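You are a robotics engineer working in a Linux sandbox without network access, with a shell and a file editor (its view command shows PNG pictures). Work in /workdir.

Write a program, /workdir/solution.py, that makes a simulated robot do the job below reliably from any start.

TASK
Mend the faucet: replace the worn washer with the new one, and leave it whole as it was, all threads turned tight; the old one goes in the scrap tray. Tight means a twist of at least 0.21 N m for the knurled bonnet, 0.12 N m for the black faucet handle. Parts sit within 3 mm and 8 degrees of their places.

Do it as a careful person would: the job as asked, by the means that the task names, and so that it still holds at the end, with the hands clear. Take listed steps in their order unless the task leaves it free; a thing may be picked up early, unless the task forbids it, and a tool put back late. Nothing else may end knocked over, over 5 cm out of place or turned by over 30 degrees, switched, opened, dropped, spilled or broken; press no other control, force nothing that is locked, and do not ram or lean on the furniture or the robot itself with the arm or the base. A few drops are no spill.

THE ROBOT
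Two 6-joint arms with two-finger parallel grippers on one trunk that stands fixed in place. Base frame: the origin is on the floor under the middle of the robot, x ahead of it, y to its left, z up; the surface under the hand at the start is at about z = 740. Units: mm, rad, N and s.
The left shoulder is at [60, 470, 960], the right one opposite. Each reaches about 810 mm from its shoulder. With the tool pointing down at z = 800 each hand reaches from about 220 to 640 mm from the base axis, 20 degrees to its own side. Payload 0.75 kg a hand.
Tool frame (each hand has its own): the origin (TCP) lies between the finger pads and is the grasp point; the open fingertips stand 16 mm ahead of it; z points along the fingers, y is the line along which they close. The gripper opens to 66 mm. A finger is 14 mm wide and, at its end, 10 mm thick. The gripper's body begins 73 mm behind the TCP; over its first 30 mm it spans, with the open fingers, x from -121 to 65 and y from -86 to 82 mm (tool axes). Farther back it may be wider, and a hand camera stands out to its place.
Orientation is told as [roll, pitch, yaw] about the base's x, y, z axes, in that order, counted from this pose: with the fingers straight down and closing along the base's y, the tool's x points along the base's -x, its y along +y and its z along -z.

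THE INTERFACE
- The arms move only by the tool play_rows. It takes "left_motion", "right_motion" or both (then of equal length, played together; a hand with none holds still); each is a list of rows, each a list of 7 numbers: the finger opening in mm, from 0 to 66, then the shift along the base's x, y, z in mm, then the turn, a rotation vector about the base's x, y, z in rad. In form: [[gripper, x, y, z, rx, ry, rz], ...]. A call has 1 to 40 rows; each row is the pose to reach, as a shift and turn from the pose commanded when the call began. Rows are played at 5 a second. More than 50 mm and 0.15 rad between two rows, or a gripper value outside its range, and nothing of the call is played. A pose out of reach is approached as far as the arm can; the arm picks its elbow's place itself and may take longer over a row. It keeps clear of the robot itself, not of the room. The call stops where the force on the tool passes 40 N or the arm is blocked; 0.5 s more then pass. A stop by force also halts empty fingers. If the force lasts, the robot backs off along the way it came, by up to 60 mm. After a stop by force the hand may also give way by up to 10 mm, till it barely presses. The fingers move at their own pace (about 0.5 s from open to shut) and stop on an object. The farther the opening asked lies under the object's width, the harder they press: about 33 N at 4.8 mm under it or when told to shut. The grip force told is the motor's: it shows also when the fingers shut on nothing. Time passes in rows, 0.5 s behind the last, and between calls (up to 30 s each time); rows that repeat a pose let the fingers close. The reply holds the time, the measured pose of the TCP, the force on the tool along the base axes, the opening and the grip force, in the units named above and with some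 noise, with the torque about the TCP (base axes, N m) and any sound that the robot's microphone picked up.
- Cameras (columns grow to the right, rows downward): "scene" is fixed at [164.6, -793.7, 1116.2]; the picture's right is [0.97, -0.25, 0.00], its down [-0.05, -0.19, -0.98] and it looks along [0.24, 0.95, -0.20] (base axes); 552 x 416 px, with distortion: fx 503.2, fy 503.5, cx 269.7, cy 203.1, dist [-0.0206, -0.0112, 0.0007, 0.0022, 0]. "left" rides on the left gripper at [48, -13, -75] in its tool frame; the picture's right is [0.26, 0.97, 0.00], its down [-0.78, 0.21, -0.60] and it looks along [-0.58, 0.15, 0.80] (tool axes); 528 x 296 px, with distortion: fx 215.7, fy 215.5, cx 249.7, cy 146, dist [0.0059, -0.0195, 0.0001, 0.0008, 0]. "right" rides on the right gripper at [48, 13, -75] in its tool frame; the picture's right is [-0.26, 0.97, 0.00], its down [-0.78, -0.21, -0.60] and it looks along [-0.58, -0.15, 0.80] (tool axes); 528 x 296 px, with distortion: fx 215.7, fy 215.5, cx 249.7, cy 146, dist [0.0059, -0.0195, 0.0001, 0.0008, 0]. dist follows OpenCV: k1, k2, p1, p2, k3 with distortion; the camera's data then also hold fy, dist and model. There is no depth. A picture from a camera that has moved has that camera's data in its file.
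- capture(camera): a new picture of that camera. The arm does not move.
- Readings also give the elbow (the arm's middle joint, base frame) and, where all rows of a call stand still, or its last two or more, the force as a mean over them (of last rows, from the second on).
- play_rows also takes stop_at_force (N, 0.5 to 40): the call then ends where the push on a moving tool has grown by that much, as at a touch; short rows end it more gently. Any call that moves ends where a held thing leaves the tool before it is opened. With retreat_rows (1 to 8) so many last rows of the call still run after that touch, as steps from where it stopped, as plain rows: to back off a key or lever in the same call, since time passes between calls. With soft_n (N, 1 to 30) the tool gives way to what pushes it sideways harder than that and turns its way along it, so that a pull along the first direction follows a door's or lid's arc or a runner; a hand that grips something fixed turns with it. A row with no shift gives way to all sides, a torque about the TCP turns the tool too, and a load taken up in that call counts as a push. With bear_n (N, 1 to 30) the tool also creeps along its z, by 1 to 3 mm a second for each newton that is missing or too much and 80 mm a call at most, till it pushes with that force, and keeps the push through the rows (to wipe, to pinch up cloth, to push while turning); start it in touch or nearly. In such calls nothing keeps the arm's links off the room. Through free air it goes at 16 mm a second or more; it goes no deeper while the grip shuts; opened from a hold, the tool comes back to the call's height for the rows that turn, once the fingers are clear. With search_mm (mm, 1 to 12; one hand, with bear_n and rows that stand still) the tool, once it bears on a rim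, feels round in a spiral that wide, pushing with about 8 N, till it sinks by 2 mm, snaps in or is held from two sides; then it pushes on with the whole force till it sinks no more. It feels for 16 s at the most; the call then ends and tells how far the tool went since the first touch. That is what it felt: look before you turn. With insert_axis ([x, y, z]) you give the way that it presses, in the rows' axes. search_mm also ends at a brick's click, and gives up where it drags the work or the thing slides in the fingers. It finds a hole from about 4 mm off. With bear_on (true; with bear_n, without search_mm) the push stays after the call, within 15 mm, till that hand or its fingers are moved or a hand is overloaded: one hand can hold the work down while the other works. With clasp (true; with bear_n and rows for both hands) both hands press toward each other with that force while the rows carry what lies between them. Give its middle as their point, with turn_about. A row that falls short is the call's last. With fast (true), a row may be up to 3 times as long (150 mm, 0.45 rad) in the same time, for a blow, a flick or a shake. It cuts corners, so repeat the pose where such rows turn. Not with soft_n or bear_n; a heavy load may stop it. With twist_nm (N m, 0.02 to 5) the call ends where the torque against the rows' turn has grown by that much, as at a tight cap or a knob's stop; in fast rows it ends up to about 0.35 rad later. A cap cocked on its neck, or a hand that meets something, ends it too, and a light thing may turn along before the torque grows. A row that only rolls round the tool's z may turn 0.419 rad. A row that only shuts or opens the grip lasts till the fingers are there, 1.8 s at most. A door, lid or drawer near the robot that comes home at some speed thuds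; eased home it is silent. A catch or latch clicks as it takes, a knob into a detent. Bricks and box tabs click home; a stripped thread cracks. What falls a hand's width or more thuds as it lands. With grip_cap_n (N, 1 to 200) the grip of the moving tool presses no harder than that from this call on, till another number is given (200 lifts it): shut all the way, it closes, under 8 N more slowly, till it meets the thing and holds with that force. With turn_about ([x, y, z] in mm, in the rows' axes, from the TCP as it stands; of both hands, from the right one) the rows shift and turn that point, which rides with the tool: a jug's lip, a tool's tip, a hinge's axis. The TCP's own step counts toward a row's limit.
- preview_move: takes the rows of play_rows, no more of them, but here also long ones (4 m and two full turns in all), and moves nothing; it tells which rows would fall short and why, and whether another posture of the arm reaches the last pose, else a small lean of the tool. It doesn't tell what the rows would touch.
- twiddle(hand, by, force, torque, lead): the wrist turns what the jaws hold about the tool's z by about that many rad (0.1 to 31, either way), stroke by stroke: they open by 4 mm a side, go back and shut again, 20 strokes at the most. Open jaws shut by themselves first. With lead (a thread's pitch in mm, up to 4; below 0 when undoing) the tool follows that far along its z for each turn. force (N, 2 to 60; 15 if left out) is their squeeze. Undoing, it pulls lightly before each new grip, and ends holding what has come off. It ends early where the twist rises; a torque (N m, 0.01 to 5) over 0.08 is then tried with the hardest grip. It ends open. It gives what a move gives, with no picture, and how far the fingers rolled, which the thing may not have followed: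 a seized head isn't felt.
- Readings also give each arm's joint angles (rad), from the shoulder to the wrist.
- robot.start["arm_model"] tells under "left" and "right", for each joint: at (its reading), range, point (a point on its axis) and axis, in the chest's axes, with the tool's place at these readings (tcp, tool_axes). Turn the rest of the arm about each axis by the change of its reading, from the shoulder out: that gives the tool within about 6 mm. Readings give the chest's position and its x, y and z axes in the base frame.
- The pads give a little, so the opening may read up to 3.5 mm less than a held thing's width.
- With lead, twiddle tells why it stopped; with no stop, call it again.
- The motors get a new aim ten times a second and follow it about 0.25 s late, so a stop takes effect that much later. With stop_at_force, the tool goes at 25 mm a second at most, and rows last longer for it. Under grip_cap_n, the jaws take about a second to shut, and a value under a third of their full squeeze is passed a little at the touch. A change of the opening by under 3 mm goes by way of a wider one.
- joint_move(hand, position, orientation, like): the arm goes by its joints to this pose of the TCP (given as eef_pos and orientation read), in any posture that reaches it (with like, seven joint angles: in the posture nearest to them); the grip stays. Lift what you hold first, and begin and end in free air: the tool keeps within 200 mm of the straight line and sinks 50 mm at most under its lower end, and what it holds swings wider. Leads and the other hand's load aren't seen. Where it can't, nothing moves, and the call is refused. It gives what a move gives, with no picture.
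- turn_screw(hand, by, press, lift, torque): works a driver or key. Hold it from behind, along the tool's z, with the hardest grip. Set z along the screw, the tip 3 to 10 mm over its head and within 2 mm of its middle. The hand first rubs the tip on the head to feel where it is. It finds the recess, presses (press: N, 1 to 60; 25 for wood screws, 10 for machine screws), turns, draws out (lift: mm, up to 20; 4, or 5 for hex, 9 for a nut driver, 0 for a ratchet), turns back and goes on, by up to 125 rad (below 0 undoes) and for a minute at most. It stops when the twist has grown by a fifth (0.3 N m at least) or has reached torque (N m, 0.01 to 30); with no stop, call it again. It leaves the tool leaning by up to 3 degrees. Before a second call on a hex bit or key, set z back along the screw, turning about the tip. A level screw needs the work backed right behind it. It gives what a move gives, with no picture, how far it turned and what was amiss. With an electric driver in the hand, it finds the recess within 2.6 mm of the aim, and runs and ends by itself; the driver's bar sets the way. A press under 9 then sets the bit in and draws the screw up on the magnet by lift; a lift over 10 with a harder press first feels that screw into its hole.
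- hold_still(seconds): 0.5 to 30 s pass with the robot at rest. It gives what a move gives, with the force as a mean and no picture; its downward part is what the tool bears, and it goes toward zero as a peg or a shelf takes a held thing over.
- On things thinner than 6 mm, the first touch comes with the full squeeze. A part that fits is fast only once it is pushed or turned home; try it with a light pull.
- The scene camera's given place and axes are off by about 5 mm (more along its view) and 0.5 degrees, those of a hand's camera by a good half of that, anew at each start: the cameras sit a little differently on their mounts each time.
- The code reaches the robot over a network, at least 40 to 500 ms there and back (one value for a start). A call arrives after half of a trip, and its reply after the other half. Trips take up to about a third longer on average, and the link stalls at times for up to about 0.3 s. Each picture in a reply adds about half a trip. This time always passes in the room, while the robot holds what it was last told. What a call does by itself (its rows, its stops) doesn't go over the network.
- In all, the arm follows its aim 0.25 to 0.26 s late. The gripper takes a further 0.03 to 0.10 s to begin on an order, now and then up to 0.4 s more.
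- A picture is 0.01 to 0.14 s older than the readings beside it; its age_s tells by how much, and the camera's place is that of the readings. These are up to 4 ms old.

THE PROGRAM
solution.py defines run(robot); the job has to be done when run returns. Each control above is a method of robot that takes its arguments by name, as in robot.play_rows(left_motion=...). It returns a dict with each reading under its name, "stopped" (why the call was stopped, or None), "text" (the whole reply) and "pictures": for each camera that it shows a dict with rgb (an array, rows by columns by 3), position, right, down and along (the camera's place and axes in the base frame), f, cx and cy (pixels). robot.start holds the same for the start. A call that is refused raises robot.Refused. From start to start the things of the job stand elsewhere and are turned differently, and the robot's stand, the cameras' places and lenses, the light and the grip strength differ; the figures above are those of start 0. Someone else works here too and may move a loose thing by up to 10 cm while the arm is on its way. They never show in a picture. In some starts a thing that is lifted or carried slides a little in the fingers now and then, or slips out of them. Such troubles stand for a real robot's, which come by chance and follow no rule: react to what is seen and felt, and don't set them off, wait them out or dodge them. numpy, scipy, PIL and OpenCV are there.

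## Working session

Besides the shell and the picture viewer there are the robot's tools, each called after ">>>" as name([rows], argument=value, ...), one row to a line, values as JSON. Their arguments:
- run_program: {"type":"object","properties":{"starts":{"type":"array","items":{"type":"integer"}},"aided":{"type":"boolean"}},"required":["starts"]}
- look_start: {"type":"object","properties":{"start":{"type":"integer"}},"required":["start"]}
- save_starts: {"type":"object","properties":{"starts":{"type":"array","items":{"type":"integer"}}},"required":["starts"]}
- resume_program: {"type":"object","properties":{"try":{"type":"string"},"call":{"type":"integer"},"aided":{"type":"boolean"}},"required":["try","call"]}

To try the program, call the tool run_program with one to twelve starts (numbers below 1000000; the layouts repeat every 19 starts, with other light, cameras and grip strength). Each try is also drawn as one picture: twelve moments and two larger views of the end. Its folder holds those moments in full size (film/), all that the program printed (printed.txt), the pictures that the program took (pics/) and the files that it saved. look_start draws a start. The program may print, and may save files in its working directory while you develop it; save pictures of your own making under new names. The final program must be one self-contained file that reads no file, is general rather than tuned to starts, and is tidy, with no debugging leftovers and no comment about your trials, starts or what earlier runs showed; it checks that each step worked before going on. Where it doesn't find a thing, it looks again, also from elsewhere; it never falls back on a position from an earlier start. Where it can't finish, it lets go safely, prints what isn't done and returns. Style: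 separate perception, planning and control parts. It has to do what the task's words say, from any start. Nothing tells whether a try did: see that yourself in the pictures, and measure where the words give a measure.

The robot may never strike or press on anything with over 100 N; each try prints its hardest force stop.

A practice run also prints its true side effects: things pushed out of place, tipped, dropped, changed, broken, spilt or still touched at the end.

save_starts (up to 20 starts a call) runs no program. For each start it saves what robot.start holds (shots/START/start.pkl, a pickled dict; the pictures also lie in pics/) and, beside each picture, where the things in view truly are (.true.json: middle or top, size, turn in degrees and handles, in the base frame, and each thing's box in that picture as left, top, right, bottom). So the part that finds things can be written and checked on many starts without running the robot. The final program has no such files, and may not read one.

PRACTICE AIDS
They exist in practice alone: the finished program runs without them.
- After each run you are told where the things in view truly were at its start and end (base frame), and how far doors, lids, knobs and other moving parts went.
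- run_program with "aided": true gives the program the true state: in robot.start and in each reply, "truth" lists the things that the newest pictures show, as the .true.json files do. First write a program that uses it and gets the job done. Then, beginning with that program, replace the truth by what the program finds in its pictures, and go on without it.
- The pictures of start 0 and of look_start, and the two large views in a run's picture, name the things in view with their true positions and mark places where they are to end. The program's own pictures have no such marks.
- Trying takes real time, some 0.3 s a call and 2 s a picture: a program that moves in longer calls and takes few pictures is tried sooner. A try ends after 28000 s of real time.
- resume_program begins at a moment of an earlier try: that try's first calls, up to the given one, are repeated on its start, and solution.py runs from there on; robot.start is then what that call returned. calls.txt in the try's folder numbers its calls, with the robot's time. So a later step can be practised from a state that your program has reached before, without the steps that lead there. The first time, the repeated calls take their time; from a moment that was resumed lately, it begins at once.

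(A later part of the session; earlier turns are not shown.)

```bash
cd /workdir && cat src/10_geometry.py src/20_shapes.py src/25_parts.py
```

```text
"""Mend a beer faucet: take off handle and bonnet, change the washer, screw all tight again.

The arms' readings are several degrees off and their joints stick, so the program first
calibrates a hand against the faucet's known shape, then does every grasp and insertion
from fresh pictures, with a servo that learns each joint's dead band.

Parts of the file: geometry, shapes, perception, control, planning, the job.
Units: mm, rad, N and s, in the base frame unless something else is said.
"""
from dataclasses import dataclass
from contextlib import suppress
from functools import cached_property
from itertools import chain, islice, product, repeat

import cv2
import numpy as np
from scipy.spatial import ConvexHull

# =====================================================================================
# Geometry
# =====================================================================================

X, Y, Z = np.eye(3)
TOOL_DOWN = np.diag([-1.0, 1.0, -1.0])  # the tool's axes at roll = pitch = yaw = 0


class Trouble(Exception):
    """A step has not worked."""


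def unit(vector):
    return vector / (np.linalg.norm(vector, axis=-1, keepdims=True) + 1e-12)


def length(vector):
    return float(np.linalg.norm(vector))


def turn(vector):
    """The rotation matrix of a rotation vector."""
    return cv2.Rodrigues(np.asarray(vector, float))[0]


def turn_vector(matrix):
    """The rotation vector of a rotation matrix."""
    sine = 0.5 * np.array([matrix[2, 1] - matrix[1, 2], matrix[0, 2] - matrix[2, 0], matrix[1, 0] - matrix[0, 1]])
    angle = np.arctan2(length(sine), 0.5 * (np.trace(matrix) - 1))
    return unit(sine) * angle if angle < 3 else cv2.Rodrigues(matrix)[0].ravel()


def wrap(angle):
    return (angle + np.pi) % (2 * np.pi) - np.pi


class Pose:
    """A place p and the axes R (as columns) of one frame in another."""

    def __init__(self, p=(0, 0, 0), R=np.eye(3)):
        self.p = np.array(p, float)
        self.R = np.array(R, float)

    def __matmul__(self, other):
        return Pose(self.p + self.R @ other.p, self.R @ other.R)

    def inverse(self):
        return Pose(-self.R.T @ self.p, self.R.T)

    def out(self, points):
        """Points of this frame, told in the outer one."""
        return np.asarray(points, float) @ self.R.T + self.p

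    def into(self, points):
        """Points of the outer frame, told in this one."""
        return (np.asarray(points, float) - self.p) @ self.R

    def shifted(self, shift):
        return Pose(self.p + shift, self.R)

    def nudged(self, step):
        """Shifted by step[:3] and turned about its own origin by step[3:], in the outer axes."""
        return Pose(self.p + step[:3], turn(step[3:]) @ self.R)

    def step_to(self, other):
        return np.r_[other.p - self.p, turn_vector(other.R @ self.R.T)]

    @property
    def tilt(self):
        """The angle between its z and the outer z."""
        return float(np.arccos(np.clip(self.R[2, 2], -1, 1)))

    @property
    def yaw(self):
        return float(np.arctan2(self.R[1, 0], self.R[0, 0]))


def upright(place, yaw=0.0):
    return Pose(place, turn(yaw * Z))


def tool_pose(place, yaw=0.0, lean=0.0):
    """The tool pointing down, its camera looking toward yaw; lean swings the fingers that way too."""
    return Pose(place, turn(yaw * Z) @ turn(-lean * Y) @ TOOL_DOWN)


class Arm:
    """An arm's chain of six joints, with the errors of its readings as far as they are known."""

    JOINTS = [0, 1, 3, 4, 5, 6]  # the readings hold a seventh joint that does not move
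    OFFSET_SPREAD = [0.015, 0.015, 0.02, 0.05, 0.05, 0.06]
    MOUNT_SPREAD = [3.5, 3.5, 3.5, 0.006, 0.006, 0.006]

    def __init__(self, model, chest, camera):
        self.points = chest.out(np.array(model["point"])[self.JOINTS])
        self.axes = unit(np.array(model["axis"])[self.JOINTS] @ chest.R.T)
        self.home = np.array(model["at"])[self.JOINTS]
        self.limits = np.array(model["range"])[self.JOINTS]
        self.tool = chest @ Pose(model["tcp"], nearest_rotation(np.array(model["tool_axes"]).T))
        self.shoulder, elbow, wrist = self.points[[1, 2, 4]]
        self.upper, self.fore = length(elbow - self.shoulder), length(wrist - elbow)
        self.wrist = self.tool.into(wrist)
        self.told_mount = self.tool.inverse() @ camera
        self.errors = np.zeros(12)  # six joint offsets, then the camera's shift and turn on the tool
        self.spread = np.r_[self.OFFSET_SPREAD, self.MOUNT_SPREAD]

    @property
    def mount(self):
        return self.told_mount.nudged(self.errors[6:])

    def chain(self, angles):
        """The tool's pose at these joint angles, and its shift and turn per radian of each joint."""
        R, shift = np.eye(3), np.zeros(3)
        axes, points = np.empty((6, 3)), np.empty((6, 3))
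        for k, (axis, point, angle) in enumerate(zip(self.axes, self.points, angles - self.home)):
            axes[k], points[k] = R @ axis, R @ point + shift
            R = R @ turn(axis * angle)
            shift = points[k] - R @ point
        tool = Pose(shift, R) @ self.tool
        return tool, np.c_[np.cross(axes, tool.p - points), axes].T

    def solve(self, pose, seed):
        """The joint angles next to seed at which the chain ends in pose; None if there are none."""
        angles = np.array(seed, float)
        for _ in range(40):
            tool, rates = self.chain(angles)
            miss = tool.step_to(pose)
            if length(miss[:3]) < 0.01 and length(miss[3:]) < 1e-4:
                return angles
            step = np.linalg.solve(rates, miss)
            angles += step * min(1.0, 0.3 / np.abs(step).max())
        return None

    def true_pose(self, angles):
        return self.chain(angles + self.errors[:6])[0]

    def stretch(self, pose):
        """How far the wrist is from the shoulder with the tool at pose, less the most that it can be."""
        return length(pose.out(self.wrist) - self.shoulder) - self.upper - self.fore

    def angles_for(self, pose, seed=None):
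        """The readings at which the tool truly is at pose, elbow up; None where it does not reach."""
        if self.stretch(pose) > -1.0:
            return None
        angles = self.solve(pose, self.seed(pose) if seed is None else seed + self.errors[:6])
        if angles is None:
            return None
        angles -= self.errors[:6]
        inside = np.all((angles > self.limits[:, 0] + 0.05) & (angles < self.limits[:, 1] - 0.05))
        return angles if inside and angles[4] > 0.2 else None

    def bearing(self, place):
        """The direction from the shoulder to a place, seen from above."""
        return float(np.arctan2(*(place - self.shoulder)[1::-1]))

    def seed(self, pose):
        """Rough joint angles for a pose: the home posture, swung round to it."""
        swing = wrap(self.bearing(pose.out(self.wrist)) - self.bearing(self.points[4]))
        roll = wrap(Pose(R=pose.R @ TOOL_DOWN).yaw - Pose(R=self.tool.R @ TOOL_DOWN).yaw - swing)
        angles = self.home + [swing * np.sign(self.axes[0, 2]), 0, 0, 0, -0.4, roll * np.sign(self.axes[5, 2])]
        angles[5] = wrap(angles[5])
        return angles


def nearest_rotation(matrix):
    left, _, right = np.linalg.svd(matrix)
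    return left @ right


# =====================================================================================
# Shapes
# =====================================================================================
# A solid can hide points from an eye and give its outline as points, tangents and outward
# directions. Its "look" tells how the outline shows: DARK or BRIGHT against what lies
# behind it, EITHER, or None where the solid only hides other things.

DARK, BRIGHT, EITHER = 1, -1, 0
SKIN = 0.3  # a solid hides only what lies this far behind its surface
SURFACE_MM = 7.0  # spacing of the points that stand for a solid's surface


def spaced(start, end, step):
    count = max(1, int(round(length(end - start) / step)))
    return start + ((np.arange(count) + 0.5) / count)[:, None] * (end - start)


def gathered(pieces):
    """Join (points, tangents, outward) pieces, in which a single direction stands for all points."""
    if not pieces:
        return np.zeros((3, 0, 3))
    return [np.concatenate([np.broadcast_to(piece[k], piece[0].shape) for piece in pieces]) for k in range(3)]


class Hull:
    """The convex hull of some corners."""

    def __init__(self, corners, look=None):
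        self.corners, self.look = np.array(corners, float), look
        self.middle = self.corners.mean(0)
        hull = ConvexHull(self.corners)
        self.planes, self.triangles = hull.equations, self.corners[hull.simplices]
        self.edges = [(*np.sort(np.delete(hull.simplices[face], k)), face, other)
                      for face, others in enumerate(hull.neighbors)
                      for k, other in enumerate(others)
                      if face < other and self.planes[face, :3] @ self.planes[other, :3] < 0.9999]
        self.edges.sort()

    def hides(self, eye, points):
        start = self.planes[:, :3] @ eye + self.planes[:, 3] + SKIN
        rate = (points - eye) @ self.planes[:, :3].T + 1e-12
        cross = -start / rate
        return np.where(rate < 0, cross, 0).max(1, initial=0) < np.where(rate > 0, cross, 1).min(1, initial=1)

    def outline(self, eye, step):
        facing = self.planes[:, :3] @ eye + self.planes[:, 3] > 0
        return gathered([(spaced(self.corners[a], self.corners[b], step), unit(self.corners[b] - self.corners[a]),
                          self.planes[face, :3] + self.planes[other, :3])
                         for a, b, face, other in self.edges if facing[face] != facing[other]])

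    @cached_property
    def surface(self):
        lines = [spaced(start, start + (c - b) * length(start - a) / length(b - a), SURFACE_MM)
                 for a, b, c in self.triangles for start in spaced(a, b, SURFACE_MM)]
        return np.concatenate([self.corners] + lines)


def box(low, high, look=None):
    return Hull([(x, y, z) for x in (low[0], high[0]) for y in (low[1], high[1]) for z in (low[2], high[2])], look)


class Lathe:
    """A convex turned shape: (radius, height) pairs along the z of a frame.

    The outline of an end that is joined to another solid is left out. With creases, the
    rings show also where they lie in front of the shape.
    """

    def __init__(self, profile, look=None, frame=Pose(), joined=(), creases=False):
        self.profile, self.look, self.frame = np.array(profile, float), look, frame
        self.joined, self.creases = joined, creases
        self.middle = frame.out(self.profile[:, 1].mean() * Z)
        slopes = np.diff(self.profile, axis=0)
        self.normals = unit(np.r_[[(0, -1)], np.c_[slopes[:, 1], -slopes[:, 0]], [(0, 1)]])

    def hides(self, eye, points):
        eye = self.frame.into(eye)
        ray = self.frame.into(points) - eye + 1e-9
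        hidden = np.zeros(len(ray), bool)
        bottom, top = self.profile[0, 1] + SKIN, self.profile[-1, 1] - SKIN
        for (r0, h0), (r1, h1) in zip(self.profile[:-1], self.profile[1:]):
            ends = np.clip((np.array([[max(h0, bottom)], [min(h1, top)]]) - eye[2]) / ray[:, 2], 0, 1)
            near, far = ends.min(0), ends.max(0)
            flare = (r1 - r0) / (h1 - h0)
            radius = r0 - SKIN + flare * (eye[2] - h0)
            a = ray[:, 0] ** 2 + ray[:, 1] ** 2 - (flare * ray[:, 2]) ** 2 + 1e-12
            b = ray[:, :2] @ eye[:2] - radius * flare * ray[:, 2]
            along = np.array([near, far, np.clip(-b / a, near, far)])
            hidden |= (far > near) & ((a * along ** 2 + 2 * b * along).min(0) + eye[:2] @ eye[:2] < radius ** 2)
        return hidden

    def outline(self, eye, step):
        eye = self.frame.into(eye)
        bearing, pieces = np.arctan2(eye[1], eye[0]), []
        for k, (radius, height) in enumerate(self.profile):
            if k in self.joined:
                continue
            radial = circle(radius, step)
            points = radius * radial + height * Z
            below, above = [normal[0] * radial + normal[1] * Z for normal in self.normals[k:k + 2]]
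            facing = [((eye - points) * normals).sum(1) > 0 for normals in (below, above)]
            edge = facing[0] | facing[1] if self.creases else facing[0] ^ facing[1]
            pieces.append((points[edge], np.cross(Z, radial[edge]), (below + above)[edge]))
        for (r0, h0), (r1, h1), normal in zip(self.profile[:-1], self.profile[1:], self.normals[1:]):
            cosine = (r0 - (eye[2] - h0) * normal[1] / normal[0]) / (length(eye[:2]) + 1e-9)
            for side in (-1, 1) if abs(cosine) < 1 else ():
                radial = turn((bearing + side * np.arccos(cosine)) * Z)[:, 0]
                start, end = r0 * radial + h0 * Z, r1 * radial + h1 * Z
                pieces.append((spaced(start, end, step), unit(end - start), normal[0] * radial + normal[1] * Z))
        points, tangents, outward = gathered(pieces)
        return self.frame.out(points), tangents @ self.frame.R.T, outward @ self.frame.R.T

    @cached_property
    def surface(self):
        between = [spaced(a, b, SURFACE_MM) for a, b in zip(self.profile, self.profile[1:])]
        rings = [radius * circle(radius, SURFACE_MM) + height * Z for radius, height in np.vstack([self.profile] + between)]
        return self.frame.out(np.concatenate(rings))


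class Ring(Lathe):
    """A turned shape with a hole through it, which is narrowest at two (radius, height) rims."""

    def __init__(self, profile, rims, frame):
        super().__init__(profile, EITHER, frame, creases=True)
        self.rims = rims

    def hides(self, eye, points):
        start, ends = self.frame.into(eye), self.frame.into(points)
        through = np.ones(len(points), bool)
        for radius, height in self.rims:
            along = np.clip((height - start[2]) / (ends[:, 2:] - start[2] + 1e-9), 0, 1)
            through &= np.linalg.norm((start + along * (ends - start))[:, :2], axis=1) < radius + SKIN
        return super().hides(eye, points) & ~through

    def outline(self, eye, step):
        rims = [(circle(radius, step) @ self.frame.R.T, radius, self.frame.out(height * Z)) for radius, height in self.rims]
        return gathered([super().outline(eye, step)] +
                        [(middle + radius * radial, np.cross(self.frame.R[:, 2], radial), -radial)
                         for radial, radius, middle in rims])


def circle(radius, step):
    angles = np.linspace(0, 2 * np.pi, max(8, int(2 * np.pi * radius / step)), endpoint=False)
    return np.c_[np.cos(angles), np.sin(angles), np.zeros_like(angles)]


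class Marking:
    """A line that shows in pictures, but has no bulk."""

    surface = np.zeros((0, 3))

    def hides(self, eye, points):
        return np.zeros(len(points), bool)


class Edge(Marking):
    """A stretch, from one share to another, of the straight edge between two corners."""

    def __init__(self, start, end, outward, look, shares=(0, 1)):
        self.start, self.end = (np.array(start) + share * np.subtract(end, start) for share in shares)
        self.middle, self.outward, self.look = (self.start + self.end) / 2, np.array(outward, float), look

    def outline(self, eye, step):
        return gathered([(spaced(self.start, self.end, step), unit(self.end - self.start), self.outward)])


class Rim(Marking):
    """A circle on a level face, such as a hole's mouth; look is that of its inside."""

    def __init__(self, radius, middle, look):
        self.radius, self.middle, self.look = radius, np.array(middle, float), look

    def outline(self, eye, step):
        radial = circle(self.radius, step)
        return gathered([(self.middle + self.radius * radial, np.cross(Z, radial), radial)] * int(eye[2] > self.middle[2]))


# The faucet's frame has its origin on the table under the stem, and x from the spout to the
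# back.

LEVEL_AXIS = Pose((0, 0, 85), turn(np.pi / 2 * Y))
TABLE_Z, STEM_TOP = 740.0, 156.0
STAND = [
    box((0, -50, 0), (100, 50, 4), DARK),  # the plate
    box((59, -30, 3), (70, 30, 119), DARK),  # the upright
    *[Rim(3.7, (x, y, 5), BRIGHT) for x in (10, 90) for y in (-40, 40)],  # screws
    Lathe([(12, -15), (12, 35.6)], EITHER, LEVEL_AXIS, joined=(0, 1)),  # the body
    Lathe([(16, 35.6), (16, 47.6)], EITHER, LEVEL_AXIS, joined=(1,)),  # the collar
    Lathe([(15, 47.6), (24, 57), (24, 59)], EITHER, LEVEL_AXIS, joined=(0,)),  # the flange
    Lathe([(10.8, 70), (10.8, 106.5)], EITHER, LEVEL_AXIS, joined=(0,)),  # the shank
    Hull([(x, y, z) for y in (-7, 7) for x, z in [(-47, 40), (-33, 36), (-36, 78), (-15, 90), (-15, 72)]]),  # the spout
    Lathe([(10.5, 85), (10.5, 112)]),  # the neck
    Lathe([(4.1, 112), (4.1, STEM_TOP)], EITHER, joined=(0,)),  # the stem
]
LEAFLET_NEAREST, LEAFLET_HEIGHT = 135.0, 280.0
WORKPLACE = np.array([(-240, -295), (LEAFLET_NEAREST, 345)])  # the corners of the table's part where things are sought
TRUNK_FRONT, TRUNK_TOP = 165.0, 890.0  # of the robot's own beam, in the base frame
FINGERTIP = 16.0  # how far the fingertips stand ahead of the TCP

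# Tints are mixes of the logarithms of red, green and blue, in which a thing stands out from the wooden table.
BRIGHTNESS, GREYNESS, REDNESS = (1 / 3, 1 / 3, 1 / 3), (-1.6, 1.2, 0.4), (1.0, -1.0, 0.0)
# Colours, as the ranges by which tints exceed those of the wood.
STEEL = {GREYNESS: (0.2, 0.95), REDNESS: (-0.38, -0.04)}
BLACK, BROWN, RED = {BRIGHTNESS: (-4, -0.55)}, {BRIGHTNESS: (-2, -0.1), GREYNESS: (-0.6, 0.35)}, {REDNESS: (0.4, 4)}


def handle_solids(z=0.0):
    frame = Pose(z * Z)
    return [Lathe([(11.5, -68), (11.5, -50.3)], EITHER, frame),  # the brass ferrule
            Lathe([(10.6, -50), (13.8, 0)], DARK, frame, joined=(1,)),
            Lathe([(13.7, -1.5), (13.8, 0), (13, 3.2), (8, 7)], EITHER, frame, joined=(0,))]  # the glossy top


def bonnet_solids(z=0.0):
    return [Ring([(14.65, -9.75), (14.5, 6.9), (13.8, 9.75)], [(11.8, -9.75), (5.3, 9.3)], Pose(z * Z))]


def washer_solids():
    return [Ring([(10.2, -4), (9.9, 4)], [(4.6, -2.5), (5.1, 2.9)], Pose())]


@dataclass(eq=False)
class Kind:
    """A kind of loose thing."""

    name: str
    solids: list
    face: list  # the outline by which it is sought
    tint: tuple  # the tint in which it has that outline
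    colour: dict
    patch: np.ndarray  # points at which it has that colour
    rests: list  # the poses that it can have at a place on the table


@dataclass(eq=False)
class Part(Kind):
    """A part of the faucet. Its frame has its origin on its axis, where the fingers pinch it."""

    foot: float  # how far its foot is under its origin
    seat: float  # the height of its foot on the faucet
    grip: float  # the height of the TCP over its foot
    width: float  # the opening that the fingers read on it
    thread: float = 0.0  # how far it rises as it is screwed off
    twist: float = 0.0  # the torque with which it is tightened

    @property
    def height(self):
        return self.foot + max(solid.surface[:, 2].max(initial=0) for solid in self.solids)

    @property
    def seated(self):
        return Pose((self.seat + self.foot) * Z)


def turned_round(count, period):
    return [upright((0, 0, 0), period * k / count) for k in range(count)]


TRAY_WALLS = [box((side * 51, -41, 0), (side * 54, 41, 22), EITHER) for side in (-1, 1)] + [
    box((-54, side * 38, 0), (54, side * 41, 22), EITHER) for side in (-1, 1)]
TRAY = Kind("scrap tray", TRAY_WALLS, [box((-54, -41, 0), (54, 41, 22), BRIGHT)], REDNESS, RED,
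            30 * circle(30, 6) + 10 * Z, turned_round(14, np.pi))
HANDLE = Part("handle", handle_solids(), [Lathe([(10.6, -50), (13.8, 0), (10, 6)], DARK)], BRIGHTNESS, BLACK,
              5 * circle(5, 2) - 25 * Z, [Pose(68 * Z)], foot=68, seat=140, grip=35, width=26.4, thread=4.7, twist=0.36)
BONNET = Part("bonnet", bonnet_solids(), [Rim(14.2, 9.75 * Z, BRIGHT)], GREYNESS, STEEL, 10 * circle(10, 2) + 9.75 * Z,
              [Pose(9.75 * Z)], foot=9.75, seat=104, grip=17, width=28.3, thread=3.8, twist=0.42)
WORN_WASHER = Part("worn washer", washer_solids(), [Lathe([(10, -4), (10, 4)], DARK)], BRIGHTNESS, BROWN,
                   7.5 * circle(7.5, 2) + 4 * Z, [Pose(4 * Z)], foot=4, seat=112, grip=17, width=18.5)
NEW_WASHER = Part("new washer", washer_solids(), [Lathe([(10, -4), (10, 4)], BRIGHT)], GREYNESS, STEEL,
                  WORN_WASHER.patch, [Pose(4 * Z), Pose(16 * Z)], foot=4, seat=112, grip=16.5, width=18.5)
WHOLE_FAUCET = STAND + bonnet_solids(BONNET.seated.p[2]) + handle_solids(HANDLE.seated.p[2])


def finger_solids(opening):
    """Both fingers in the tool's frame, with those of their edges that show well to the hand's camera."""
    solids = []
    for side in (-1, 1):
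        def placed(corners):
            return (np.array(corners) + opening / 2 * Y) * [1, side, 1]

        near_tip, far_tip = tip = placed([(9.2, 0.55, 15.3), (-0.3, -0.06, 13.5)])
        near_waist, far_waist, _ = waist = placed([(16.05, 16.7, -20), (-12.4, 3.36, -20), (18.5, 1, -20)])
        root = placed([(-19, 3, -45), (-13, 2, -55), (30, 5, -50), (26, 22, -48), (-8, 18, -55)])
        drum = placed([(x, y, z) for y in (9, 50) for x, z in [(30, -50), (38, -63), (30, -72), (-15, -72), (-13, -55)]])
        solids += [Hull(np.r_[tip, waist]), Hull(np.r_[waist, root]), Hull(drum),
                   Edge(near_tip, near_waist, (1, side, 1), DARK, (0.08, 0.8)), Edge(near_tip, far_tip, Z, DARK),
                   Edge(far_tip, far_waist, (-1, -side, 0), DARK, (0.1, 1))]
    return solids
```

```bash
cd /workdir && cat src/30_vision.py src/40_finding.py
```

```text
# =====================================================================================
# Perception: fitting shapes to pictures
# =====================================================================================

SAMPLE_PX = 3.0  # spacing of the outline points in a picture
EDGE_NOISE_PX = 0.9
RANDOM = np.random.default_rng(0)


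class Body:
    """A thing at rest, in the room or (held) in the tool's frame, with its pose and how well that is known."""

    def __init__(self, solids, pose, spread=(0, 0, 0, 0, 0, 0), held=False):
        self.solids, self.guess, self.held = solids, pose, held
        self.spread = np.maximum(np.array(spread, float), 1e-6)
        self.errors = np.zeros(6)

    @property
    def pose(self):
        return self.guess.nudged(self.errors)

    @property
    def surface(self):
        return self.pose.out(np.concatenate([solid.surface for solid in self.solids]))


def picture_pose(picture):
    axes = np.array([picture["right"], picture["down"], picture["along"]], float).T
    return Pose(picture["position"], nearest_rotation(axes))


class Shot:
    """A picture and the bodies that it may show; errors is the camera's own slack in it."""

    HAND_SLACK = [0.3, 0.3, 0.3, 0.0015, 0.0015, 0.0015]
    FIXED_SLACK = [5.0, 5.0, 5.0, 0.009, 0.009, 0.009]

    def __init__(self, picture, bodies, arm=None, angles=None, opening=None):
        self.picture, self.opening = picture, opening
        self.rgb = np.asarray(picture["rgb"], np.float32) / 255
        self.smooth = cv2.GaussianBlur(self.rgb, (0, 0), 0.7)
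        self.size = np.array(self.rgb.shape[1::-1])
        self.focus = np.array([picture["f"], picture.get("fy", picture["f"])])
        self.middle = np.array([picture["cx"], picture["cy"]])
        self.distortion = np.array(picture.get("dist", np.zeros(5)), float)
        self.told = picture_pose(picture)
        self.arm, self.angles = arm, angles
        self.fingers = Body(finger_solids(opening), Pose(), held=True) if arm else None
        self.bodies = list(bodies) + ([self.fingers] if arm else [])
        self.errors, self.spread = np.zeros(6), np.array(self.HAND_SLACK if arm else self.FIXED_SLACK)
        self.matches = {}

    @property
    def camera(self):
        if self.arm is None:
            return self.told.nudged(self.errors)
        return (self.arm.true_pose(self.angles) @ self.arm.mount).nudged(self.errors)

    def relation(self, body):
        """A body's pose in the camera's frame."""
        return (self.arm.mount if body.held else self.camera).inverse() @ body.pose

    def pixels(self, points):
        """Where points of the camera's frame show; those far out of view land far outside the picture."""
        flat = points[..., :2] / np.maximum(points[..., 2:], 1e-3)
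        x, y = np.clip(flat[..., 0], -1.6, 1.6), np.clip(flat[..., 1], -1.6, 1.6)
        k1, k2, p1, p2, k3 = self.distortion
        square = np.minimum(x * x + y * y, 2.6)
        bulge = square * (k1 + square * (k2 + square * k3))
        flat = flat + np.stack([x * bulge + 2 * p1 * x * y + p2 * (square + 2 * x * x),
                                y * bulge + 2 * p2 * x * y + p1 * (square + 2 * y * y)], -1)
        return flat * self.focus + self.middle

    def inside(self, pixels, margin=2):
        return np.all((pixels >= margin) & (pixels <= self.size - 1 - margin), -1)

    def hidden(self, points, bodies=None, dark_only=False):
        """Which points of the camera's frame lie behind one of the bodies."""
        hidden = np.zeros(len(points), bool)
        for body in self.bodies if bodies is None else bodies:
            relation = self.relation(body)
            eye, local = relation.into(np.zeros(3)), relation.into(points)
            for solid in body.solids:
                if not dark_only or solid.look == DARK or body is self.fingers:
                    hidden |= solid.hides(eye, local)
        return hidden

    def outline(self, body, among=None):
        """The visible outline of a body: points in its frame, outward normals in the picture, and looks."""
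        relation = self.relation(body)
        eye = relation.into(np.zeros(3))
        shown = [solid for solid in body.solids if solid.look is not None]
        pieces = [solid.outline(eye, SAMPLE_PX * length(eye - solid.middle) / self.focus[0]) for solid in shown]
        points, tangents, outward = gathered(pieces)
        looks = np.concatenate([np.full(len(piece[0]), solid.look) for piece, solid in zip(pieces, shown)])
        seen, tangents, outward = relation.out(points), tangents @ relation.R.T, outward @ relation.R.T
        across = unit(np.cross(seen, tangents))
        across *= np.sign((across * outward).sum(1, keepdims=True))
        along = self.pixels(seen + 0.1 * tangents) - self.pixels(seen)
        normals = unit(along[:, ::-1] * [1, -1])
        normals *= np.sign(((self.pixels(seen + 0.1 * across) - self.pixels(seen)) * normals).sum(1, keepdims=True))
        beside = across * 2.0 * seen[:, 2:] / self.focus[0]
        others = [other for other in (self.bodies if among is None else among) if other is not body]
        good = (seen[:, 2] > 5) & ~self.hidden(seen, [body] + others)
        good &= ~self.hidden(0.98 * (seen + beside), others) & ~self.hidden(0.98 * (seen - beside), others)
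        good &= (looks != DARK) | ~self.hidden(5 * (seen + beside), [body] + others, dark_only=True)
        return points[good], normals[good], looks[good]

    def match(self, body, reach):
        """Seek the picture's edge within reach pixels of each outline point."""
        points, normals, looks = self.outline(body)
        pixels = self.pixels(self.relation(body).out(points))
        keep = self.inside(pixels, 3)
        points, normals, looks, pixels = points[keep], normals[keep], looks[keep], pixels[keep]
        if not len(points):
            self.matches[body] = Matches(points, pixels, normals, np.zeros(0))
            return
        steps = np.arange(-reach - 1, reach + 1.01, 0.5)
        line = pixels[:, None] + steps[:, None] * normals[:, None]
        tangents = normals[:, None, ::-1] * [1, -1]
        profile = sum(sample(self.smooth, line + shift * tangents) for shift in (-1, 0, 1)) / 3
        slope, steps = profile[:, 2:] - profile[:, :-2], steps[1:-1]
        strength = np.where(looks[:, None] == EITHER, np.linalg.norm(slope, axis=2),
                            looks[:, None] * slope.sum(2) / np.sqrt(3))
        contrast = strength / (profile[:, 1:-1].mean(2) + 0.04)
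        peak = (strength[:, 1:-1] >= strength[:, :-2]) & (strength[:, 1:-1] > strength[:, 2:])
        merit = peak * np.minimum(contrast[:, 1:-1], 0.6) * np.exp(-0.5 * (steps[1:-1] / (0.8 * reach)) ** 2)
        rows, best = np.arange(len(points)), merit.argmax(1) + 1
        before, at, after = (strength[rows, best + k] for k in (-1, 0, 1))
        offset = steps[best] + 0.25 * np.clip((before - after) / np.minimum(before - 2 * at + after, -1e-9), -2, 2)
        weights = np.clip((contrast[rows, best] - 0.04) / 0.15, 0, 1) * (merit.max(1) > 0)
        self.matches[body] = Matches(points, pixels + offset[:, None] * normals, normals, weights)

    def rates(self, body, points):
        """Where a body's points show, and how they move in the picture with each estimate's errors."""
        camera = self.arm.mount if body.held else self.camera
        places = body.pose.out(points)
        seen = camera.into(places)
        pixels = self.pixels(seen)
        per_mm = np.stack([self.pixels(seen + 0.01 * axis) - pixels for axis in camera.R], -1) / 0.01

        def about(pivot):
            return np.concatenate([per_mm, np.cross((places - pivot)[:, None], per_mm)], -1)

        rates, by_camera = {body: about(body.pose.p)}, -about(camera.p)
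        if body.held:
            rates[self.arm] = np.concatenate([np.zeros_like(by_camera), by_camera], -1)
            return pixels, rates
        rates[self] = by_camera
        if self.arm:
            tool, by_joint = self.arm.chain(self.angles + self.arm.errors[:6])
            rates[self.arm] = np.concatenate([-about(tool.p) @ by_joint, by_camera @ np.kron(np.eye(2), tool.R)], -1)
        return pixels, rates

    def misses(self, body):
        matches = self.matches[body]
        return ((self.pixels(self.relation(body).out(matches.points)) - matches.pixels) * matches.normals).sum(1)

    def support(self, body):
        """How many of a body's outline points lie on an edge, and how many there are."""
        weights = self.matches[body].weights
        return float((weights * (np.abs(self.misses(body)) < 1.0)).sum()), len(weights)

    def evidence(self, body):
        """How much of the picture's edges a body's outline explains; what it covers twice counts once."""
        matches = self.matches[body]
        fits = matches.weights * np.exp(-self.misses(body) ** 2)
        near = np.linalg.norm(matches.pixels[:, None] - matches.pixels, axis=2) / SAMPLE_PX
        return float((fits / np.maximum(1, np.maximum(1 - near, 0).sum(1)) - 0.2).sum())

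    def mask(self, bodies, margin=3):
        """Which pixels show one of these bodies, or lie close beside it."""
        mask = np.zeros(self.size[::-1], np.uint8)
        for body in bodies:
            for solid in body.solids:
                points = self.relation(body).out(solid.surface)
                pixels = np.clip(self.pixels(points[points[:, 2] > 2]), -4000, 4000)
                if len(pixels):
                    cv2.fillConvexPoly(mask, cv2.convexHull(pixels.round().astype(np.int32)), 1)
        return cv2.dilate(mask, np.ones((2 * margin + 1,) * 2, np.uint8)) > 0

    def level(self, tint):
        return np.log(self.smooth + 0.04) @ np.float32(tint)

    def visible(self, places):
        """Where places in the room show in the picture, and which of them are in sight."""
        seen = self.camera.into(places)
        pixels = self.pixels(seen)
        return pixels, self.inside(pixels) & (seen[:, 2] > 0) & ~self.hidden(seen)


def gradients(levels, blur, mask):
    """The gradients of one or two levels of a picture, capped in strength and left blank under a mask."""
    field = np.concatenate([np.stack(np.gradient(cv2.GaussianBlur(level, (0, 0), blur))[::-1], -1) for level in levels], -1)
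    return field / np.maximum(np.linalg.norm(field, axis=-1, keepdims=True), 0.2 / blur) * ~mask[..., None]


class Matches:
    def __init__(self, points, pixels, normals, weights):
        self.points, self.pixels, self.normals, self.weights = points, pixels, normals, weights


def sample(image, pixels):
    """The image's values at a two-dimensional array of pixel places."""
    pixels = np.asarray(pixels, np.float32)
    return np.concatenate([cv2.remap(image, part[..., 0], part[..., 1], cv2.INTER_LINEAR)
                           for part in np.array_split(pixels, len(pixels) // 30000 + 1)])


def edge_scores(field, pixels, normals, looks):
    """How well each trial's outline points (trials x points x 2) lie on fitting edges, from -1 to 1."""
    across = (sample(field, pixels).reshape(*pixels.shape[:2], -1, 2) * normals[:, None]).sum(-1)
    return np.where(looks == EITHER, 0.6 * (np.linalg.norm(across, axis=-1) - 0.2), looks * across[..., 0]).mean(-1)


class Fit:
    """A least-squares estimate of bodies' poses, and perhaps of an arm's errors, from the edges in shots."""

    def __init__(self, free):
        self.free, self.shots, self.sought = list(free), [], {}

    def slices(self):
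        ends = np.cumsum([len(item.errors) for item in self.free + self.shots])
        return {item: slice(end - len(item.errors), end) for item, end in zip(self.free + self.shots, ends)}, ends[-1]

    def jacobian(self, shot, body, points):
        slices, count = self.slices()
        pixels, rates = shot.rates(body, points)
        jacobian = np.zeros((len(points), 2, count))
        for item in rates.keys() & slices.keys():
            jacobian[:, :, slices[item]] = rates[item]
        return pixels, jacobian

    def equations(self, tolerance):
        items = self.free + self.shots
        stiffness = np.concatenate([item.spread for item in items]) ** -2.0
        matrix, pull = np.diag(stiffness), -stiffness * np.concatenate([item.errors for item in items])
        for shot in self.shots:
            for body, matches in shot.matches.items():
                if body in self.sought[shot] and len(matches.points):
                    pixels, jacobian = self.jacobian(shot, body, matches.points)
                    misses = ((pixels - matches.pixels) * matches.normals).sum(1)
                    rows = np.einsum("ni,nij->nj", matches.normals, jacobian)
                    weights = matches.weights / (1 + (misses / tolerance) ** 2) / EDGE_NOISE_PX ** 2
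                    matrix += rows.T @ (rows * weights[:, None])
                    pull -= rows.T @ (misses * weights)
        return matrix, pull

    def apply(self, step):
        for item, part in self.slices()[0].items():
            item.errors = item.errors + step[part]

    def refine(self, shots, reaches=(4, 3, 2, 2)):
        for reach in reaches:
            for shot in shots:
                for body in self.sought[shot]:
                    shot.match(body, reach)
            for _ in range(2):
                self.apply(np.linalg.solve(*self.equations(0.3 * reach)))

    def snap(self, shot, body, tint, trials=20000):
        """Jump to the likely estimate under which a body's outline lies best on a shot's edges."""
        among = [other for other in shot.bodies if other is not shot.fingers]
        points, normals, looks = (part[::2] for part in shot.outline(body, among))
        pixels, jacobian = self.jacobian(shot, body, points)
        keep = shot.inside(pixels, -40)
        if keep.sum() < 6:
            return
        pixels, jacobian, normals, looks = pixels[keep], jacobian[keep], normals[keep], looks[keep]
        root = np.linalg.cholesky(np.linalg.inv(self.equations(1.0)[0]))
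        left, sizes, right = np.linalg.svd((jacobian @ root).reshape(-1, len(root)), full_matrices=False)
        modes = (left[:, :6] * sizes[:6]).T.astype(np.float32)
        spreads = sizes[:6] / np.sqrt(len(pixels))
        if spreads[0] < 1.0:
            return
        mask = shot.mask([shot.fingers] if shot.arm and body is not shot.fingers else [])

        def scores(draws, blur):
            trial = pixels.astype(np.float32) + (draws.astype(np.float32) @ modes).reshape(len(draws), -1, 2)
            field = gradients([shot.level(tint)], blur, mask)
            return edge_scores(field, trial, normals, looks) - 0.002 * (draws ** 2).sum(1)

        draws = 1.4 * RANDOM.standard_normal((int(min(trials, 300 * spreads[0] * spreads[1] + 300)), 6))
        for blur, jitter in ((2.5, 2.0), (1.6, 1.2), (1.2, 0.6)):
            draws = np.repeat(draws[np.argsort(-scores(draws, blur))[:40]], 60, axis=0)
            draws += RANDOM.standard_normal(draws.shape) * np.minimum(jitter / (spreads + 1e-9), 0.5)
        self.apply(root @ right[:6].T @ draws[scores(draws, 1.2).argmax()])

    def add(self, shot, body, tint=None):
        """Seek a body in a shot: close to where it is expected or, with a tint to go by, wherever it is likely."""
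        if shot not in self.shots:
            self.shots.append(shot)
            self.sought[shot] = []
        if tint:
            self.snap(shot, body, tint)
        self.sought[shot].append(body)
        self.refine([shot])

    def support(self, body):
        """The share of a body's outline that lies on edges, over all shots."""
        counts = np.array([shot.support(body) for shot in self.shots if body in self.sought[shot]]).sum(0)
        return counts[0] / max(counts[1], 10)

    def doubt(self, item):
        """The standard deviations of an item's errors."""
        return np.sqrt(np.diag(np.linalg.inv(self.equations(1.0)[0])))[self.slices()[0][item]]


# =====================================================================================
# Perception: finding things
# =====================================================================================

FAUCET_SCORE = 0.33  # the least edge score at which the faucet counts as seen
THING_MERIT = 1.05  # the least sum of edge score and support at which a loose thing does


def grid(middle, radius, step):
    """Level places in a square round a middle."""
    steps = np.arange(-radius + step / 2, radius, step)
    return middle + np.stack(np.meshgrid(steps, steps, [0.0]), -1).reshape(-1, 3)


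def slide(shot, field, body, shifts, among=()):
    """The edge scores of a body's outline under each of some shifts, and where the outline then shows."""
    points, normals, looks = (part[::len(part) // 100 + 1] for part in shot.outline(body, among))
    if len(points) < 6:
        return np.zeros(len(shifts)), np.zeros((len(shifts), 1, 2))
    relation = shot.relation(body)
    pixels = shot.pixels(np.float32(relation.out(points) + (shifts @ body.pose.R @ relation.R.T)[:, None]))
    return edge_scores(field, pixels, normals, looks), pixels


def search(shot, level, mask, solids, rests, middle, radius, blur):
    """Slide a shape over a level square, in each rest; (score, pose) of where it fits the shot, the best first."""
    field, camera, found = gradients([level], blur, mask), shot.camera, []
    tile = 2 * radius / np.ceil(2 * radius / (0.25 * length(camera.p - middle)))
    for centre in grid(middle, radius, tile):
        if not shot.inside(shot.pixels(camera.into(centre)), -30):
            continue
        shifts = grid(np.zeros(3), tile / 2, 1.2 * blur * length(camera.p - centre) / shot.focus[0])
        for rest in rests:
            scores, pixels = slide(shot, field, Body(solids, rest.shifted(centre)), shifts)
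            in_sight = sample(np.float32(~mask), pixels[None, scores.argmax()]).mean()
            found.append((float(scores.max() / max(in_sight, 0.6)), rest.shifted(centre + shifts[scores.argmax()])))
    return sorted(found, key=lambda trial: -trial[0])


def spot_faucet(shot):
    """The whole faucet, roughly, wherever it stands on the table before the robot; None if it is not seen."""
    rests = [upright((0, 0, 0), yaw) for yaw in (-0.3, 0, 0.3)]
    found = search(shot, shot.level(BRIGHTNESS), shot.mask(shot.bodies), WHOLE_FAUCET, rests,
                   np.array([430, 0, TABLE_Z]), 300, 1.6)
    if found and found[0][0] > FAUCET_SCORE:
        return Body(WHOLE_FAUCET, found[0][1], (20, 20, 5, 0, 0, 0.1))


def wood_level(shot, level, faucet):
    """A tint's level on the bare table."""
    pixels, seen = shot.visible(grid(faucet.out((-40, 0, 0)), 180, 15))
    return np.median(sample(level, pixels[None, seen]) if seen.sum() > 20 else level)


def has_colour(shot, kind, pose, faucet):
    pixels, seen = shot.visible(pose.out(kind.patch))
    levels = ((shot.level(tint), limits) for tint, limits in kind.colour.items())
    return seen.mean() > 0.3 and all(low < np.median(sample(level, pixels[None, seen])) - wood_level(shot, level, faucet) < high
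                                     for level, (low, high) in levels)


def spot(shot, kind, faucet, middle, radius):
    """A thing of this kind on the table round middle, apart from the shot's bodies; None if none is seen."""
    level, look = shot.level(kind.tint), kind.face[0].look
    wood = wood_level(shot, level, faucet)
    level = np.minimum(level, wood + 0.2) if look == DARK else np.maximum(level, wood - 0.2)
    middle = np.r_[middle[:2], faucet.p[2]]
    size = np.ptp(Body(kind.solids, Pose()).surface[:, 0]) * shot.focus[0] / length(shot.camera.p - middle)
    found = search(shot, level, shot.mask(shot.bodies, 2), kind.face, kind.rests, middle, radius, np.clip(size / 18, 1.1, 3))
    likely = ((score, pose) for score, pose in found
              if score > 0.3 and np.all(np.prod(faucet.into(pose.p)[:2] - WORKPLACE, axis=0) < 0)
              and has_colour(shot, kind, pose, faucet))
    trials = [(THING_MERIT, None)]
    for score, pose in islice(likely, 6):
        body = Body(kind.solids, pose, (10, 10, 1.2, 0, 0, 0.1))
        fit = Fit([body])
        fit.add(shot, body)
        trials.append((score + fit.support(body), body))
    return max(trials, key=lambda trial: trial[0])[1]


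def holds_scrap(shot, tray):
    """Whether something of a washer's size lies on the red floor of the tray."""
    pixels, seen = shot.visible(tray.out([(x, y, 8) for x in range(-46, 47, 2) for y in range(-34, 35, 2)]))
    redness = sample(shot.level(REDNESS), pixels[None])[0][seen]
    return seen.mean() > 0.5 and (redness < 0.55 * np.median(redness)).sum() > 25


def is_bare(shot, faucet, place, radius, least_seen):
    """Whether the shot shows nothing but wood within radius of a place, and at least a share of that."""
    places = grid(place, radius, 3.0)
    pixels, seen = shot.visible(places[np.linalg.norm(places - place, axis=1) < radius])
    odd = np.zeros(len(seen), bool)
    for tint, limit in ((REDNESS, 0.09), (GREYNESS, 0.33), (BRIGHTNESS, -0.9)):
        level = cv2.GaussianBlur(shot.level(tint), (0, 0), 1.0)
        odd |= (sample(level, pixels[None])[0] - wood_level(shot, level, faucet)) / limit > 1
    return seen.mean() >= least_seen and odd[seen].sum() < 0.04 * len(seen)


def place_camera(wide, narrow):
    """Learn roughly where a hand's camera sits, from what changes in its picture as the fingers close in."""
    change = np.abs(np.log(wide.smooth + 0.04) - np.log(narrow.smooth + 0.04)).max(2, keepdims=True)
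    rgb = np.repeat(np.interp(change, (0.2, 0.9), (200, 50)), 3, axis=2)
    shot = Shot({**narrow.picture, "rgb": rgb}, [], narrow.arm, narrow.angles, narrow.opening)
    Fit([shot.arm]).add(shot, shot.fingers, BRIGHTNESS)


def spot_held(shot, part, guess):
    """How a part sits in the fingers, which centre it but let it slide and pivot; None if it is not seen there."""
    def fitted(pose, spread):
        body = Body(part.solids, pose, spread, held=True)
        fit = Fit([body])
        fit.add(shot, body)
        return shot.evidence(body), body

    field = gradients([shot.level(BRIGHTNESS), 0.7 * shot.level(GREYNESS)], 1.0, shot.mask([shot.fingers], 0))
    shifts = np.array([(x, 0, z) for x in np.arange(-10, 10.1, 0.5) for z in range(-10, 13)])
    moved = []
    for pivot in np.arange(-0.5, 0.5, 1.2 / max(part.foot, 17)):
        body = Body(part.solids, guess.nudged(np.r_[0, 0, 0, pivot * Y]), held=True)
        scores = slide(shot, field, body, shifts, [shot.fingers])[0] - (shifts ** 2).sum(1) / 8000 - pivot ** 2 / 20
        moved.append((scores.max(), body.pose.shifted(shifts[scores.argmax()])))
    evidence, unmoved = fitted(guess, (1, 0.6, 1, 0.015, 0.02, 0))
    trials = [fitted(pose, (2, 1, 2, 0.015, 0.05, 0)) for _, pose in sorted(moved, key=lambda trial: -trial[0])[:6]]
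    body = max(trials + [(1.08 * evidence, unmoved)], key=lambda trial: trial[0])[1]
    found, count = shot.support(body)
    return body if found > 0.35 * count else None


def height_over_seat(shot, part, faucet):
    """How far a part on the stem is above its seat; None if it is not seen there."""
    stand = Body(STAND, faucet, (1, 1, 1, 0, 0, 0))
    body = Body(part.solids, faucet @ part.seated, (1, 1, 4, 0, 0, 0))
    shot.bodies = [stand, body, shot.fingers]
    fit = Fit([stand, body])
    fit.add(shot, stand)
    fit.add(shot, body, BRIGHTNESS)
    return body.errors[2] - stand.errors[2] if fit.support(body) > 0.3 else None
```

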